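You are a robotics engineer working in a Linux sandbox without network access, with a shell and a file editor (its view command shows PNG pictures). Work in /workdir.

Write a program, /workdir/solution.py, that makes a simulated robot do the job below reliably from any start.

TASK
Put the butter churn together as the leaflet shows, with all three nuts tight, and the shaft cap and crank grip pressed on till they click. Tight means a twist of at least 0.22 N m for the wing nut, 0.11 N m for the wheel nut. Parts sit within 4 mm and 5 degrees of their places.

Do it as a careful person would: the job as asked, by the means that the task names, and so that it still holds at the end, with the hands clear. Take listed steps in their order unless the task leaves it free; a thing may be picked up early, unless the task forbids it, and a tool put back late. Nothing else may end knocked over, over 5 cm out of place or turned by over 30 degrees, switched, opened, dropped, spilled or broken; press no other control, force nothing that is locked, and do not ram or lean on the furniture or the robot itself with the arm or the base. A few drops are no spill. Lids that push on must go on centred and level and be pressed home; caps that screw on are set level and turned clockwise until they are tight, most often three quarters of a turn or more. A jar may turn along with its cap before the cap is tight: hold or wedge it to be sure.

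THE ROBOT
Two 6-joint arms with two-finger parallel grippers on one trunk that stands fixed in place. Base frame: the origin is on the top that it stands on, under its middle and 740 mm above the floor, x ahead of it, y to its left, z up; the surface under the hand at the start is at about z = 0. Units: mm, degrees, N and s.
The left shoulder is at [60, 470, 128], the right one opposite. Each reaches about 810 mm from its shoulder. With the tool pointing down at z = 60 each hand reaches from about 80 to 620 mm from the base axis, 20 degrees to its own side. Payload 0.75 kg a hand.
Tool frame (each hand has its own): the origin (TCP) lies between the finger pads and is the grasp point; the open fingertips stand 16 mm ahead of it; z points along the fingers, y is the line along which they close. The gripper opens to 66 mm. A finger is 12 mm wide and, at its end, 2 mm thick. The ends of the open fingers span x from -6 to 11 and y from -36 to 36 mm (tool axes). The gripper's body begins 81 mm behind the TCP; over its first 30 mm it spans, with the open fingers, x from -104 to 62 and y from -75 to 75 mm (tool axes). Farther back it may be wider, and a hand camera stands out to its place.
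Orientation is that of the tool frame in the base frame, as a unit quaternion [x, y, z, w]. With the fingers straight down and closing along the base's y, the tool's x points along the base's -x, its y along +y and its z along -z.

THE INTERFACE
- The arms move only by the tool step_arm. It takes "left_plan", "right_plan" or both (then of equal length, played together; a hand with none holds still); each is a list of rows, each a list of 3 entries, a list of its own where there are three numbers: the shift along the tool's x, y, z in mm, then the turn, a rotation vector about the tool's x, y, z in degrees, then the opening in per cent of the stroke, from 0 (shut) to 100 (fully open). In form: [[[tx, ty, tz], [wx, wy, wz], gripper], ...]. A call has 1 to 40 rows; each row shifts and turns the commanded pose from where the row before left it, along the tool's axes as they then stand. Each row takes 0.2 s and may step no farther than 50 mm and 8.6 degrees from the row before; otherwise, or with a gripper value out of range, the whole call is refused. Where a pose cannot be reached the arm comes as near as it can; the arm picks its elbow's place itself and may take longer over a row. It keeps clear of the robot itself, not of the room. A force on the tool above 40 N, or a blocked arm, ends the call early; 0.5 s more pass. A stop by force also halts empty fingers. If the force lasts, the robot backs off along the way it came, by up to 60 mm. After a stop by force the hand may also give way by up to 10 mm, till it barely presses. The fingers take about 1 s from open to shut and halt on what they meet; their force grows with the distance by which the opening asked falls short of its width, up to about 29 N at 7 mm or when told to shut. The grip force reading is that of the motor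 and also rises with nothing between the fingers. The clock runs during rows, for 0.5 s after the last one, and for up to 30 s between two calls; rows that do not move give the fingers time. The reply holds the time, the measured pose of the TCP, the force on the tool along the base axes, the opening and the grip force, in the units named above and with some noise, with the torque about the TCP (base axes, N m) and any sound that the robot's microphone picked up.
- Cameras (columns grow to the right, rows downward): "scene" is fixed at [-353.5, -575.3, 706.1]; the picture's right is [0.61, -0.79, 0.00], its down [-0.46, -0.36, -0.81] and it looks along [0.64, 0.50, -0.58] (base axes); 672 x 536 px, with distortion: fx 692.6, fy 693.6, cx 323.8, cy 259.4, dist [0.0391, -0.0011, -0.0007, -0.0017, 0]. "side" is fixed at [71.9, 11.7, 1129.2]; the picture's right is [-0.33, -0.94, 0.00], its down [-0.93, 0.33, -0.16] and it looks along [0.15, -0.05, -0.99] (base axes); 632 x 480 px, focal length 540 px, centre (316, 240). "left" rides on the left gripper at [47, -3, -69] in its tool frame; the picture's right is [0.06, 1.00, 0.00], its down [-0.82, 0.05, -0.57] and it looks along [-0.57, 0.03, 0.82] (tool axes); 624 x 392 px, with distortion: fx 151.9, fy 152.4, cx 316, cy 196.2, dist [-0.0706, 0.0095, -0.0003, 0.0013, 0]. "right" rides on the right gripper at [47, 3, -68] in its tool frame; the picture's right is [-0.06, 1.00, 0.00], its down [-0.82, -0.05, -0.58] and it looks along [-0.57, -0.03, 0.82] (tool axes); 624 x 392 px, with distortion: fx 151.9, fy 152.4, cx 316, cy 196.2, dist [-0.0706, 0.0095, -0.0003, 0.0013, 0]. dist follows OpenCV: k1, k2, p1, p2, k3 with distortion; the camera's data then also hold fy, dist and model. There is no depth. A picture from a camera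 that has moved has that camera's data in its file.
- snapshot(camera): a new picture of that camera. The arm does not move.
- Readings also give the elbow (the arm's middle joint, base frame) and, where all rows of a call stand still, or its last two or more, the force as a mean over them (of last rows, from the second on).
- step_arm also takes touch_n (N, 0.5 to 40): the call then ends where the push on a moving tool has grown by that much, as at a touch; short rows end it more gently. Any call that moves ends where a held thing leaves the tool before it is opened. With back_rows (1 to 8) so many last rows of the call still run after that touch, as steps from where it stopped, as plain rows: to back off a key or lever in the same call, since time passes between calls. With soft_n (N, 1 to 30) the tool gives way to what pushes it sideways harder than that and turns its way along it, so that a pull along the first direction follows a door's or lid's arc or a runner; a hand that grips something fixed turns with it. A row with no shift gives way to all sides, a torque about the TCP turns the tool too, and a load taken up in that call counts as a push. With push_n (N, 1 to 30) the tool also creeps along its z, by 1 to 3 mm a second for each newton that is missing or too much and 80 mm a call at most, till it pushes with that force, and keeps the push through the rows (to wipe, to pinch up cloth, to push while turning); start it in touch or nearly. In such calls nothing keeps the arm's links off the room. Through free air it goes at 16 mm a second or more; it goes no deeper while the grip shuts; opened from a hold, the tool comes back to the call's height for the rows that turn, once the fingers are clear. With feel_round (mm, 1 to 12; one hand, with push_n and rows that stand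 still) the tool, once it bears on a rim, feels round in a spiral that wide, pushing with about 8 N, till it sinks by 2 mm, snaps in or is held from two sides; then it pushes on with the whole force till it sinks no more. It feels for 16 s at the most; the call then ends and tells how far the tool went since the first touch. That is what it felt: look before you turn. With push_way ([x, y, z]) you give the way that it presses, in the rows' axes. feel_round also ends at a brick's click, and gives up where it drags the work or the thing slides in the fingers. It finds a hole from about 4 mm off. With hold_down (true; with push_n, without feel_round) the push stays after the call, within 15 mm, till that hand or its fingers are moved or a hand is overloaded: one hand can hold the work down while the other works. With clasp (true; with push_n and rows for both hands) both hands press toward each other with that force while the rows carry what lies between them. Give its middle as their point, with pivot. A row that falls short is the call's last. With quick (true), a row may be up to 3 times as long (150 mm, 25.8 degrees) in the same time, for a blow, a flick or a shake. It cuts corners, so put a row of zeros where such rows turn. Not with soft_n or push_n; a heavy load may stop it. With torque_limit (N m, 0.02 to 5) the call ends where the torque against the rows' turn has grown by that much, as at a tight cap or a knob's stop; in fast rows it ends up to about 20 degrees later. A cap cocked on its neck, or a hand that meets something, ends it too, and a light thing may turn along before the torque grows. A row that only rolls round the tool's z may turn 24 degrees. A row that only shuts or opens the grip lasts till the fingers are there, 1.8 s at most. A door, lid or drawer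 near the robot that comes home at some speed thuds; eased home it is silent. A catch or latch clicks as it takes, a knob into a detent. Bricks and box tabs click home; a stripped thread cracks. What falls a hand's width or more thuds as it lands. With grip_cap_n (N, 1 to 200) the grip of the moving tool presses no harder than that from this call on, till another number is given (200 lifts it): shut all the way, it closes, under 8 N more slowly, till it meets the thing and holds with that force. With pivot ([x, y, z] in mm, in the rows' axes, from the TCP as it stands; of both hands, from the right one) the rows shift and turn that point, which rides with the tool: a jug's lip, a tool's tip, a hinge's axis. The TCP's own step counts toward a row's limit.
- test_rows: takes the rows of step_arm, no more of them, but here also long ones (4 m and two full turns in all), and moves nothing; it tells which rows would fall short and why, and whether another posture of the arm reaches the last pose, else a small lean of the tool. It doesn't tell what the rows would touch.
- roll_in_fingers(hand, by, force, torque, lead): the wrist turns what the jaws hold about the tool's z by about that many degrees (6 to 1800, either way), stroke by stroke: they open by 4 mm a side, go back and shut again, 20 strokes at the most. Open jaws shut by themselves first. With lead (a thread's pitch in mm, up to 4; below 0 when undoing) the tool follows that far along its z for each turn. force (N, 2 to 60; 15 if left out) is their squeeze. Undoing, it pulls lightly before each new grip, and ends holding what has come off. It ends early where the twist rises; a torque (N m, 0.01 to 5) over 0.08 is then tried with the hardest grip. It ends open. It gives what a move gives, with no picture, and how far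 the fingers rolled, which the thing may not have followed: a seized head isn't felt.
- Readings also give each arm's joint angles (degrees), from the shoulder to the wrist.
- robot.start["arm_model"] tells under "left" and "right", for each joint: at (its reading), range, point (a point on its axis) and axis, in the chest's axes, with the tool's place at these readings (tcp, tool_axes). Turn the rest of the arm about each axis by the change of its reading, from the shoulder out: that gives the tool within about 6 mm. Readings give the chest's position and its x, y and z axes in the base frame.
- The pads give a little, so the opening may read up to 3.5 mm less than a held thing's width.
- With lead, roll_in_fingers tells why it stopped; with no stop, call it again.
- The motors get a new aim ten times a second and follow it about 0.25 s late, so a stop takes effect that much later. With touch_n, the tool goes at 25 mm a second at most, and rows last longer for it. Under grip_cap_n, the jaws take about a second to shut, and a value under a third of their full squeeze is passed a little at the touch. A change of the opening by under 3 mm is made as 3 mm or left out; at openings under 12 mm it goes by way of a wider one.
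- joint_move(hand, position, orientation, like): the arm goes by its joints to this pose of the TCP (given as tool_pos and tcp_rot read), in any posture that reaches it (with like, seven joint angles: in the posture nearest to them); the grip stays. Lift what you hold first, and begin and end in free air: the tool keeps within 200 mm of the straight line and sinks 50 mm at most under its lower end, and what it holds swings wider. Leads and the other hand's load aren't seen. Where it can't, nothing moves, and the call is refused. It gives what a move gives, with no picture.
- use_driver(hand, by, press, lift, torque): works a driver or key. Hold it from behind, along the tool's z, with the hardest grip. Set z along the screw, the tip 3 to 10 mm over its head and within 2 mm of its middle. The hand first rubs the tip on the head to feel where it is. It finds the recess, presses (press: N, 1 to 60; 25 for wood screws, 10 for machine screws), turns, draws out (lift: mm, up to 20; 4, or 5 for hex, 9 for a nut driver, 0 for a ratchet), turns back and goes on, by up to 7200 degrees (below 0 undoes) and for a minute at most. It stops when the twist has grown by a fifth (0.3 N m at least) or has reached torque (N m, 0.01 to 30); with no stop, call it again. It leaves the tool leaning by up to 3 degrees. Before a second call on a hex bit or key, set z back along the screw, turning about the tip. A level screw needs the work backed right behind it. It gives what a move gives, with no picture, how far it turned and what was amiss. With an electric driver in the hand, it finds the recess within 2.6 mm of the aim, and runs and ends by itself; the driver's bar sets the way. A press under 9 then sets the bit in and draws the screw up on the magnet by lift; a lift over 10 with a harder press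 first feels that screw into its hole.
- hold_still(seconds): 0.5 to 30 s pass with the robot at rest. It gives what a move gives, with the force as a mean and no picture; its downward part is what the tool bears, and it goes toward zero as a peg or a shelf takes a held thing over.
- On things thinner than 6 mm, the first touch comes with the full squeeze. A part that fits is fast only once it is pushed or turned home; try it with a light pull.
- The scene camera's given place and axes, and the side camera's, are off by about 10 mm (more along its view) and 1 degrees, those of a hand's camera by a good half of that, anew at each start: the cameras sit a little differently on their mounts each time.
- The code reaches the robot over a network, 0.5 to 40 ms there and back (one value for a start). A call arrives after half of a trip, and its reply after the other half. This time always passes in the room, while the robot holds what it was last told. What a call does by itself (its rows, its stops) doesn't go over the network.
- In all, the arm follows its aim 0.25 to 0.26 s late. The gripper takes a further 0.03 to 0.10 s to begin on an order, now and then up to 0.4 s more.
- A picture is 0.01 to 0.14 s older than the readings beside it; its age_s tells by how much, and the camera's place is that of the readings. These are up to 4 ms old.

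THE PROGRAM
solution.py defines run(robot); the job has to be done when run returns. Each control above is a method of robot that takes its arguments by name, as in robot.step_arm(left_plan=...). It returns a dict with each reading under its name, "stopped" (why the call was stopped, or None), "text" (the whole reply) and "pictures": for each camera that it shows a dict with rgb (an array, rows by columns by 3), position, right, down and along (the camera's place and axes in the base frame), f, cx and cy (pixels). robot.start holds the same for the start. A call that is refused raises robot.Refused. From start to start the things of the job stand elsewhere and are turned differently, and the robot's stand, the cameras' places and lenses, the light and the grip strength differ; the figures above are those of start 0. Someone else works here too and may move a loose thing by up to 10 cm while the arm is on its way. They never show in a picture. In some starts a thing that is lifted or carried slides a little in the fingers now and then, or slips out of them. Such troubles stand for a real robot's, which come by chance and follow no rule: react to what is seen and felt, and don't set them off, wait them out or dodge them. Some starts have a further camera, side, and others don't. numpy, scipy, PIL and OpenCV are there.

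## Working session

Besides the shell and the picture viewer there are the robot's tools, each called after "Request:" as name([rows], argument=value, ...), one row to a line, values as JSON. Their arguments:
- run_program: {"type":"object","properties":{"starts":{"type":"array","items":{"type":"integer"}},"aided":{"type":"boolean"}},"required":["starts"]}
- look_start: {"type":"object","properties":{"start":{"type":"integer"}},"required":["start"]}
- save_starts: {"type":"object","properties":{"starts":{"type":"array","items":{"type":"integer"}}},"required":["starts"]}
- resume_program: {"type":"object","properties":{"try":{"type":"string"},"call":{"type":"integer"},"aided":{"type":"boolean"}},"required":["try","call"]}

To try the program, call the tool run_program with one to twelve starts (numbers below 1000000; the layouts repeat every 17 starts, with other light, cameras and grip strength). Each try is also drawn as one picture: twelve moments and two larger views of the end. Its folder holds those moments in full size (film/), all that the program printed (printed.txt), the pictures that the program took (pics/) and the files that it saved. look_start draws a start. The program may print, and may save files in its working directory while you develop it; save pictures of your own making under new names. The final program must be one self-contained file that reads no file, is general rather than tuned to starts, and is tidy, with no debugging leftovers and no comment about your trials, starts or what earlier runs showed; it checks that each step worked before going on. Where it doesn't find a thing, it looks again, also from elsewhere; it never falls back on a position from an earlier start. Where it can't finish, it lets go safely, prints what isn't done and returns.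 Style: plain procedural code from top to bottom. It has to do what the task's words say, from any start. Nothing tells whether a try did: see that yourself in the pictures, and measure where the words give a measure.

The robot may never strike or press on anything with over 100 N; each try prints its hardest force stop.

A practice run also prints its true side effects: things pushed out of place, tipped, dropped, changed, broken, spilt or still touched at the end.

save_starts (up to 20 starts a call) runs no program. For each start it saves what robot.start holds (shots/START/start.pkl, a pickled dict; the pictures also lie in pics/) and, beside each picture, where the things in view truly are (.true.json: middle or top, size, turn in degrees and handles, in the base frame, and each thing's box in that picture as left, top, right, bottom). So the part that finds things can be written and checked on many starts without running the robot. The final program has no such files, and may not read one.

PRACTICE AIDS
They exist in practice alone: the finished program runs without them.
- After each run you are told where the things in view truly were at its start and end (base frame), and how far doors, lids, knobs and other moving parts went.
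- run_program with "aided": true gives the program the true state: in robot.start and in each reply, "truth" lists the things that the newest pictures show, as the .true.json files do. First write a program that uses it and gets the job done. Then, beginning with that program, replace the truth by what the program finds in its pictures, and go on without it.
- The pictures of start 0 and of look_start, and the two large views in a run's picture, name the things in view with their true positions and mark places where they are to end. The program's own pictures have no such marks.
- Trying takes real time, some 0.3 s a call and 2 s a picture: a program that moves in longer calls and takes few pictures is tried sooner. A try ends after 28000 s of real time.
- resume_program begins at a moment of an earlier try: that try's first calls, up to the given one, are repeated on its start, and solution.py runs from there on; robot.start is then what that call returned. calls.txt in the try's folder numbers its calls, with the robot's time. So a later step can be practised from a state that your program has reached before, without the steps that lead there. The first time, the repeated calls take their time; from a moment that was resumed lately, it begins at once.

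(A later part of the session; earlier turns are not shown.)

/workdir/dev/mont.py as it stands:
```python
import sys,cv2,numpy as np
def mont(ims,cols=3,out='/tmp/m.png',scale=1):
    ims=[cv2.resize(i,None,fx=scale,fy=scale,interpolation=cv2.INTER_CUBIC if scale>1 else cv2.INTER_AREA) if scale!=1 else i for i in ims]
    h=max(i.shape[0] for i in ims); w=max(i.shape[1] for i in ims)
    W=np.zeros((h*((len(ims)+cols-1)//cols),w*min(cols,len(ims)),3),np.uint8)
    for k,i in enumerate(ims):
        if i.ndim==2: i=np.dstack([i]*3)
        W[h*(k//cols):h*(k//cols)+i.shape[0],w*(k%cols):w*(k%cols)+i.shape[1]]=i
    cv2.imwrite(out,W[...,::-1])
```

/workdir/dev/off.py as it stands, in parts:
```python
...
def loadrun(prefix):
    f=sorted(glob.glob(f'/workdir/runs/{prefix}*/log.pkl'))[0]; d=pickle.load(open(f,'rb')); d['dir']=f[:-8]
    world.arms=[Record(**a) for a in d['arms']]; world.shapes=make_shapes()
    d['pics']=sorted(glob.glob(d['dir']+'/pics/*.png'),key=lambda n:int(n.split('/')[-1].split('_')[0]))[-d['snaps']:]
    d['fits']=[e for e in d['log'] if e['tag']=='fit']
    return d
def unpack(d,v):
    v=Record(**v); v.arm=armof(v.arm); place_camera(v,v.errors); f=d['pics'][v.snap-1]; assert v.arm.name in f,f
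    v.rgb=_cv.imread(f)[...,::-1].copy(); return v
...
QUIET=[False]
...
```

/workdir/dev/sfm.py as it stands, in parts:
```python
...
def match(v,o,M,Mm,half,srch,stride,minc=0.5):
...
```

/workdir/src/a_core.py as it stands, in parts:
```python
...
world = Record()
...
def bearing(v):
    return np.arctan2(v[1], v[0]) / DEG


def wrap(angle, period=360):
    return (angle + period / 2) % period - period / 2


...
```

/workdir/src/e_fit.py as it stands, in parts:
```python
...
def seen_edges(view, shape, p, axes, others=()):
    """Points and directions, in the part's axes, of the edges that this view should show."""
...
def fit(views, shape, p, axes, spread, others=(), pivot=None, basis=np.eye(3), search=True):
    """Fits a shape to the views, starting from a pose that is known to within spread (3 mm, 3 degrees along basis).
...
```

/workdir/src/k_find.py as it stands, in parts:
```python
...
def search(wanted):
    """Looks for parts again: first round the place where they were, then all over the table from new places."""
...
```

View /tmp/m1.png

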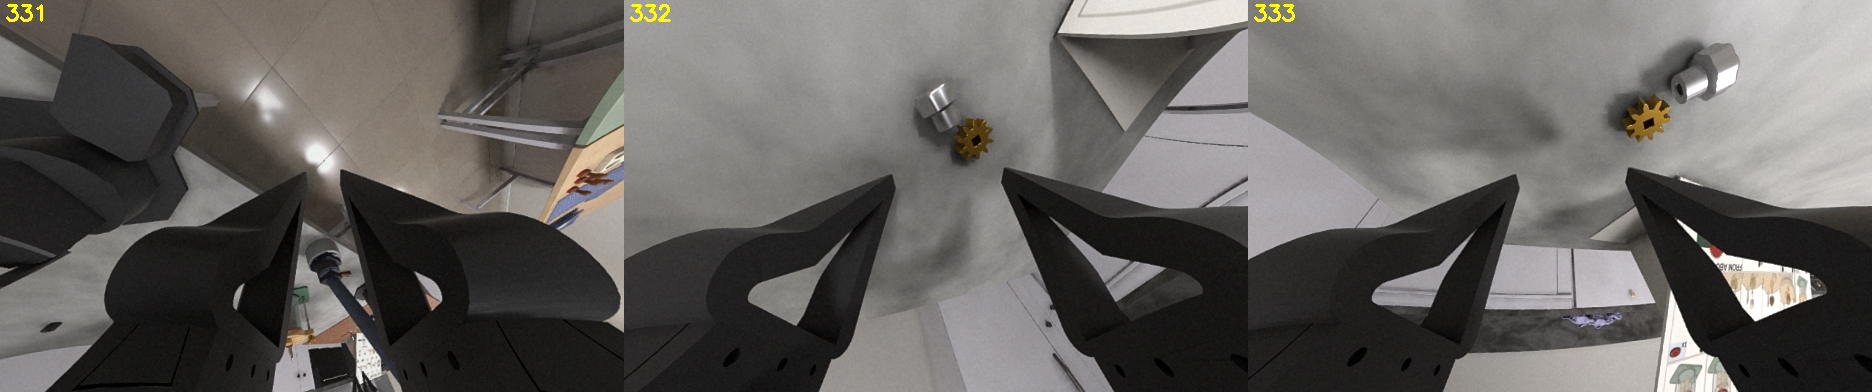

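View /workdir/runs/057_start156/film.png

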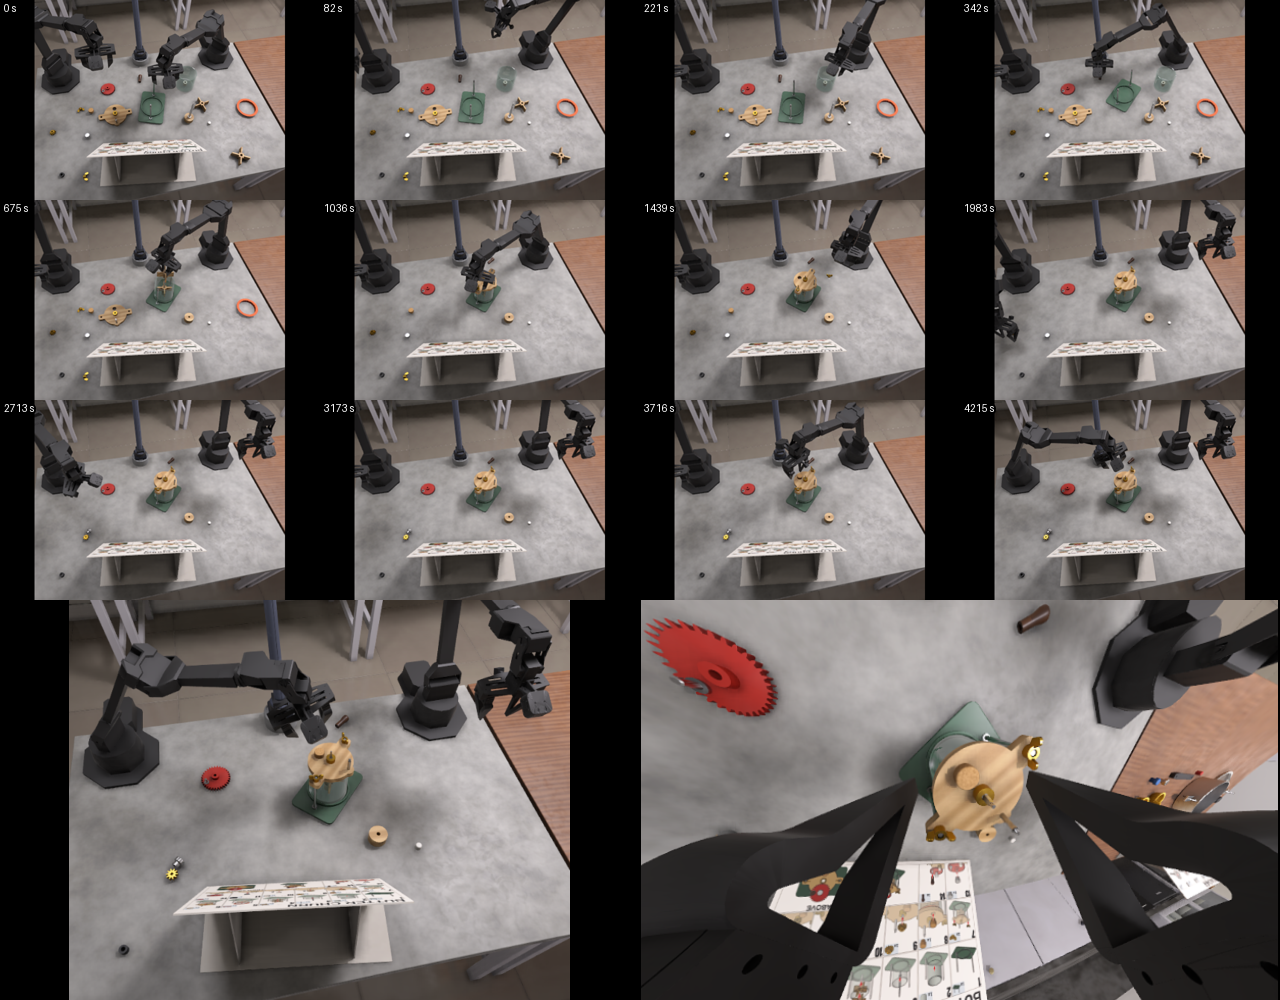

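```bash
cd /workdir; cat dev/log.py; cat dev/m30.py; cat dev/r.sh; cat dev/inject.py; cat build.sh
```

```text
import pickle,time as _time,zlib,base64,traceback
LIMIT=4000; LOG=[]; CALLS=[0]; SNAPS=[0]; T0=_time.time()
np.set_printoptions(precision=2,suppress=True,linewidth=200)
class Spy:
    def __init__(s,r): s.r=r; s.start=r.start; s.Refused=r.Refused
    def __getattr__(s,n):
        f=getattr(s.r,n)
        def g(**k):
            CALLS[0]+=1; SNAPS[0]+=n=='snapshot'; return f(**k)
        return g
def keep(tag,**k):
    k['tag']=tag; k['call']=CALLS[0]; k['reply']={a:b for a,b in world.reply.items() if a!='pictures'}; LOG.append(k)
def packview(v):
    d={a:(b.name if a=='arm' else b) for a,b in vars(v).items() if a in('arm','q','matrix','dist','opening')}
    d['snap']=getattr(v,'snap',None); d['errors']=v.arm.errors.copy(); return d
def keepview(tag,v,**k): keep(tag,view=packview(v),errors=v.arm.errors.copy(),**k)
def dump(): pickle.dump(dict(log=LOG,snaps=SNAPS[0],arms=[{k:v for k,v in vars(a).items() if k!='held'} for a in world.arms]),open('log.pkl','wb'))
def checkpoint(tag):
    shapes=[(p,p.shape) for p in world.parts]
    for p in world.parts: p.shape=None
    d={k:v for k,v in vars(world).items() if k not in('robot','shapes','views')}; d['reply']={a:b for a,b in world.reply.items() if a!='pictures'}
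    pickle.dump((CALLS[0],d),open('cp_%s.pkl'%tag,'wb'))
    for p,s in shapes: p.shape=s
    note('[cp %s call %d clock %.0f real %.0f]'%(tag,CALLS[0],world.reply['clock'],_time.time()-T0))
def restore(robot):
    CALLS[0],d=pickle.loads(zlib.decompress(base64.b64decode(STATE))); vars(world).update(d); world.robot=Spy(robot)
    world.shapes=make_shapes(); world.views=[]
    for p in world.parts: p.shape=world.shapes[p.name]
NAMES={'churn base':'base','churn jar':'jar','churn shaft':'shaft','churn paddle':'paddle','seal ring':'seal','churn lid':'lid','small pinion':'pinion','spacer bush':'spacer','crank wheel':'wheel','cork stopper':'cork','wing nut':'wing nut','shaft cap':'cap','wheel nut':'wheel nut','crank grip':'grip'}
def truth(name=None):
    out=[]
    for c in ('side',):
        try: out+=[t for t in world.robot.snapshot(camera=c).get('truth') or [] if t not in out]
        except Exception: pass
    return [(NAMES.get(t['name']),t['centre'],t['yaw'],t['tilt'],t['foot_top_z']) for t in out if name is None or NAMES.get(t['name'])==name]
def truth_parts():
    world.shapes=make_shapes(); world.parts=[]
    for t in world.robot.start['truth']:
        if t['name'] not in NAMES: continue
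        n=NAMES[t['name']]; c=np.array(t['centre'],float); A=rot_z(t['yaw']); p=at_height(c,4 if n=='shaft' else 0)
        if n=='wing nut': A=A@rot_x(90); p=c-A@[0,0,10]
        if n=='grip': A=A@rot_z(180)@rot_y(86); p=c-A@[0,0,24]
        if n=='lid': p=p-A@[0,3.5,0]
        world.parts.append(Record(name=n,found=True,p=p,axes=A,shape=world.shapes[n]))
        if n=='shaft': world.parts.append(Record(name='holder',found=True,p=at_height(p,0),axes=np.eye(3),shape=world.shapes['holder']))
    x0=[p for p in world.parts if p.name=='shaft'][0].p[0]+110
    world.leaflet_balls=np.vstack([rod((x0+0.5*z+10,-220,z),(x0+0.5*z+10,280,z),20) for z in range(0,301,25)])
def P(name,k=0): return [p for p in world.parts if p.name==name][k]
def dev_calibrate():
    L,R=world.arms; rng=np.random.default_rng(0); V=[]
    park=lambda a:travel(a,at_height(a.shoulder+polar(250,0),260),facing(0))
    for a in world.arms: reset_aim(a)
    park(R)
    for a in world.arms:
        s=1 if a is L else -1
        for k in range(16):
            for _ in range(200):
                az=-s*rng.uniform(-5,75); p=at_height(a.shoulder+polar(rng.uniform(260,520),az),rng.uniform(130,260))
                ax=rot_z(az)@rot_x(rng.uniform(-20,20)*(k%3==0))@rot_z(-az)@facing(az*.5+rng.uniform(-90,90),rng.uniform(-15,15)*(k%2))
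                if within_reach(a,p,ax) and clearance(a,joints_for(a,p,ax),obstacles(a))>35: break
            travel(a,p,ax); v=look(a); find_table(v); V.append(v); keepview('cal',v,aim=a.aim)
        park(a)
    print(calibrate(V,((16,1),(10,2),(4,4))),L.errors,R.errors)

_look=look
TRUTH={}
def look(arm):
    r=world.robot.snapshot(camera=arm.name); v=make_view(arm,r["pictures"][arm.name]); v.snap=SNAPS[0]
    new={}
    for t in r.get('truth') or []: new.setdefault(NAMES.get(t['name']),[]).append(t)
    for k,ts in new.items(): TRUTH[k]=(SNAPS[0],ts)
    return v
def seen(name):
    if name not in TRUTH: return '<no truth>'
    n,ts=TRUTH[name]; out=[]; b=TRUTH.get('base',(0,[None]))[1][0]
    for t in ts:
        c=np.array(t['centre'],float); rel=b and name!='base' and t['foot_top_z'][0]>8
        if rel: c=(c-b['centre'])@rot_z(b['yaw'])
        out.append('%s(%.0f,%.0f) z%s y%s t%s'%('rel' if rel else 'at',c[0],c[1],t['foot_top_z'][0],t['yaw'],t['tilt']))
    return '<%s%s>'%('; '.join(out),'' if n==SNAPS[0] else ' old%d'%(SNAPS[0]-n))
_find_parts=find_parts
def find_parts(views,wanted):
    for v in views: keepview('find',v)
    return _find_parts(views,wanted)
_fit=fit
def fit(views,shape,p,axes,spread,others=(),pivot=None,basis=np.eye(3),search=True):
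    r=_fit(views,shape,p,axes,spread,others,pivot,basis,search)
    LOG.append(dict(tag='fit',call=CALLS[0],name=[k for k,s in world.shapes.items() if s is shape][0],views=[packview(v) for v in views],p0=p,axes0=axes,spread=spread,pivot=pivot,basis=basis,others=[(o.name,o.p,o.axes) for o in others],out=r))
    if VERBOSE: print('   fit#%d %s n%d'%(sum(e['tag']=='fit' for e in LOG)-1,LOG[-1]['name'],len(views)),r[0],'d',r[0]-p,rot_vector(r[1]@axes.T),'s %.2f'%r[2])
    return r
VERBOSE=False
NOTES=open('notes.txt','w')
def note(*a): print('%d|%d'%(CALLS[0],SNAPS[0]),*[round(float(x),2) if isinstance(x,(float,np.floating)) else x for x in a],file=NOTES,flush=True)
def M(arm): return np.array(world.reply[arm.name+'_moment'])
def heard(): return [l for l in world.reply['text'].split('\n') if any(w in l.lower() for w in('sound','hear','click','crack','microph'))]
_restore=restore
def restore(robot):
    _restore(robot)
    vars(world).setdefault('dice',np.random.default_rng(0)); vars(world).setdefault('setbacks',0)
    for a in world.arms: vars(a).setdefault('rows',np.inf)
    if not hasattr(world.arms[0],'level'):
        for a in world.arms: a.settled=(np.zeros(6),np.zeros(6))
    for p in world.parts:
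        for k,v in dict(urged=0,clicks=0,dropped=False,wedged=0,missed=0).items(): vars(p).setdefault(k,v)
_take_readings=take_readings
def take_readings(reply):
    _take_readings(reply)
    for l in reply['text'].split('\n'):
        if l.startswith('heard'): note('HEARD',l)

_examine=examine
def examine(part):
    if _time.time()-T0>LIMIT: raise KeyError('TIME LIMIT')
    return _examine(part)
_look_at_churn=look_at_churn
def look_at_churn(part):
    if _time.time()-T0>LIMIT+200: raise KeyError('TIME LIMIT')
    return _look_at_churn(part)
_restore2=restore
def restore(robot):
    _restore2(robot)
    for p in world.parts:
        if hasattr(p,'grasp'): vars(p.grasp).setdefault('snug',False)
STOP=99
def run(robot):
    first=0
    if STATE: restore(robot); first=world.step
    else: set_up(Spy(robot)); make_parts()
    try:
        for k,(name,*job) in list(enumerate(steps()))[first:STOP]:
            world.step=k
            if k>first: checkpoint('s%d'%k)
            note('=====',k,name,'clock %.0f cpu %.0f'%(world.reply['clock'],_time.process_time()))
            keep_trying(*job)
            if k==0: note([(p.name,p.p,p.found) for p in world.parts])
        world.step=k+1; checkpoint('s%d'%(k+1))
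        for arm in world.arms: park(arm)
        print('DONE clock %.0f cpu %.0f real %.0f'%(world.reply['clock'],_time.process_time(),_time.time()-T0))
    except Exception as e:
        note(traceback.format_exc()); print('FAILED',k,name,repr(e)[:200])
    finally: dump()
#!/bin/bash
# r.sh run step stop : build for a resume at a step, stopping before another
sed "s/^STOP=99/STOP=${3:-99}/" /workdir/dev/m30.py > /tmp/m30.py; /workdir/build.sh /tmp/m30.py $1 s$2; python3 /workdir/dev/undef.py /workdir/solution.py
# dev only: opens the fingers in mid-carry, to practise the recovery
_go=go; DROPS={}; DROP=[None]
def go(arm,path):
    part=arm.held
    if DROP[0] is None: DROP[0]=np.random.default_rng(int(abs(np.array(world.robot.start['pictures']['left']['rgb'],float).sum()))%2**31+SEED)
    key=part and (part.name,part.slot)
    if part and len(path)>4 and key not in DROPS and DROP[0].random()<INJECT.get(part.name,INJECT['*']):
        DROPS[key]=1; k=int(DROP[0].integers(3,len(path)+1))
        rows=rows_through(arm,[q-sag(q) for q in path[:k]],45)
        for r in rows[-2:]: r[2]=percent(part.width+12)
        for first in range(0,len(rows),40): take_readings(world.robot.step_arm(**{arm.name+'_plan':rows[first:first+40]}))
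        arm.aim=path[k-1]-sag(path[k-1]); note('INJECT',part.name,k,len(path),arm.p,'from base',arm.p-named('base').p)
        print('dropped on purpose:',part.name)
        set_fingers(arm,0)
    return _go(arm,path)
#!/bin/bash
# ./build.sh            -> final;  ./build.sh dev/main.py [run tag] -> dev build (optionally with an embedded checkpoint)
cd /workdir
if [ -z "$1" ]; then python3 dev/final.py; else
cat src/[a-y]_*.py dev/log.py $1 > solution.py
if [ -n "$2" ]; then python3 - "$2" "$3" >> solution.py <<'P'
import sys,zlib,base64,pickle,glob
f=glob.glob('/workdir/runs/%s*/cp_%s.pkl'%(sys.argv[1],sys.argv[2]))[0]; b=open(f,'rb').read()
print('\nSTATE=%r'%base64.b64encode(zlib.compress(b)))
print('resume',f.split('/')[-2],'call',pickle.loads(b)[0],file=sys.stderr)
P
else echo "STATE=None" >> solution.py; fi; fi
python3 -c "import ast;ast.parse(open('/workdir/solution.py').read())"
```

```bash
cd /workdir; cat > dev/t102.py <<'E'
exec(open('dev/off.py').read())
import re
QUIET[0]=True
for dd in sorted(glob.glob('runs/05[2-7]_*')):
    try: L=open(dd+'/notes.txt').read().split('\n')
    except: continue
    w=[l for l in L if re.match(r'\d+\|\d+ wheel -?\d',l)]
    if not w: continue
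    l=w[0]; call=int(l.split('|')[0]); ty=float(re.search(r' y(-?[\d.]+)',l).group(1))
    d=loadrun(dd[5:]); F=[e for e in d['fits'] if e['call']<=call and e['call']>call-8]
    pins=[e for e in F if e['name']=='crank pin'][:32]; wf=[e for e in F if e['name']=='wheel'][-1]
    views=[unpack(d,v) for v in pins[0]['views']]
    others=[Record(name=n,shape=world.shapes[n],p=p,axes=A) for n,p,A in wf['others']]
    pin=world.shapes['crank pin']; S=[];N=[];Y=[]
    for e in pins:
        p,A,s=fit(views,pin,e['p0'],e['axes0'],e['spread'],others,search=False); S.append(s); N.append(sum(len(seen_edges(v,pin,p,A,others)[0]) for v in views)); Y.append(wrap(bearing(e['axes0'][:,0])-ty,360))
    S,N,Y=map(np.array,(S,N,Y)); k=abs(Y).argmin(); S0=np.array([e['out'][2] for e in pins])
    o=np.ones(32,bool); o[k]=0
    print(dd[5:],'old %.2f/%.2f'%(S0[k],S0[o].max()),'new %.2f/%.2f'%(S[k],S[o].max()),'N',N[k],N.min(),N.max(),'ev %.0f/%.0f'%((S*N)[k],(S*N)[o].max()),flush=True)
E
timeout 550 python3 dev/t102.py
```

```text
052_start100 old 0.45/0.10 new 0.53/0.13 N 241 147 349 ev 127/26
052_start102 old 0.50/0.08 new 0.50/0.08 N 293 192 348 ev 146/22
052_start103 old 0.26/0.06 new 0.34/0.08 N 247 231 349 ev 84/21
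052_start104 old 0.31/0.06 new 0.35/0.07 N 290 152 343 ev 102/17
052_start105 old 0.16/0.07 new 0.34/0.08 N 219 219 354 ev 74/20
052_start107 old 0.49/0.16 new 0.49/0.16 N 295 182 349 ev 146/45
052_start95 old 0.51/0.13 new 0.51/0.13 N 347 172 349 ev 178/42
052_start96 old 0.42/0.07 new 0.42/0.08 N 222 184 345 ev 92/18
052_start97 old 0.20/0.06 new 0.29/0.06 N 222 185 348 ev 65/13
052_start98 old 0.35/0.11 new 0.47/0.11 N 212 124 349 ev 100/24
052_start99 old 0.28/0.13 new 0.35/0.13 N 256 172 348 ev 88/22
053_start108 old 0.34/0.10 new 0.42/0.12 N 273 206 348 ev 114/32
053_start109 old 0.28/0.09 new 0.33/0.11 N 287 172 352 ev 96/21
053_start110 old 0.44/0.08 new 0.44/0.07 N 236 181 349 ev 103/17
053_start111 old 0.44/0.14 new 0.44/0.14 N 343 225 349 ev 152/49
053_start112 old 0.35/0.08 new 0.35/0.11 N 335 210 349 ev 119/28
053_start113 old 0.55/0.12 new 0.55/0.12 N 291 171 347 ev 161/30
053_start114 old 0.20/0.11 new 0.32/0.11 N 221 170 349 ev 71/34
053_start115 old 0.33/0.07 new 0.45/0.09 N 247 183 349 ev 112/19
053_start116 old 0.26/0.08 new 0.31/0.12 N 259 185 349 ev 80/26
053_start117 old 0.32/0.09 new 0.37/0.09 N 218 170 348 ev 81/22
053_start118 old 0.39/0.12 new 0.49/0.16 N 259 222 349 ev 128/37
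053_start119 old 0.45/0.09 new 0.45/0.09 N 297 188 348 ev 134/23
054_start125 old 0.35/0.09 new 0.41/0.11 N 264 180 348 ev 108/27
054_start127 old 0.46/0.12 new 0.46/0.12 N 354 138 354 ev 161/41
054_start129 old 0.35/0.06 new 0.35/0.06 N 343 255 349 ev 121/22
056_start142 old 0.45/0.10 new 0.45/0.10 N 308 206 349 ev 137/31
056_start143 old 0.24/0.09 new 0.31/0.08 N 157 157 332 ev 48/14
056_start145 old 0.52/0.09 new 0.52/0.08 N 314 192 349 ev 163/24
056_start151 old 0.40/0.05 new 0.48/0.08 N 234 150 349 ev 112/14
057_start152 old 0.29/0.08 new 0.29/0.08 N 311 274 349 ev 92/27
057_start153 old 0.45/0.14 new 0.45/0.14 N 347 189 348 ev 158/48
057_start154 old 0.21/0.04 new 0.32/0.05 N 223 223 349 ev 72/13
057_start157 old 0.24/0.09 new 0.32/0.09 N 274 215 349 ev 88/26
057_start158 old 0.45/0.10 new 0.45/0.11 N 223 183 348 ev 100/29
057_start159 old 0.27/0.08 new 0.37/0.08 N 230 211 347 ev 85/21
057_start160 old 0.15/0.10 new 0.23/0.09 N 234 188 349 ev 54/24
057_start161 old 0.44/0.08 new 0.44/0.08 N 242 157 351 ev 107/17
057_start162 old 0.55/0.06 new 0.55/0.06 N 292 207 348 ev 159/17
057_start163 old 0.44/0.12 new 0.44/0.11 N 349 191 349 ev 155/30
057_start164 old 0.48/0.17 new 0.48/0.17 N 272 182 347 ev 130/46
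```

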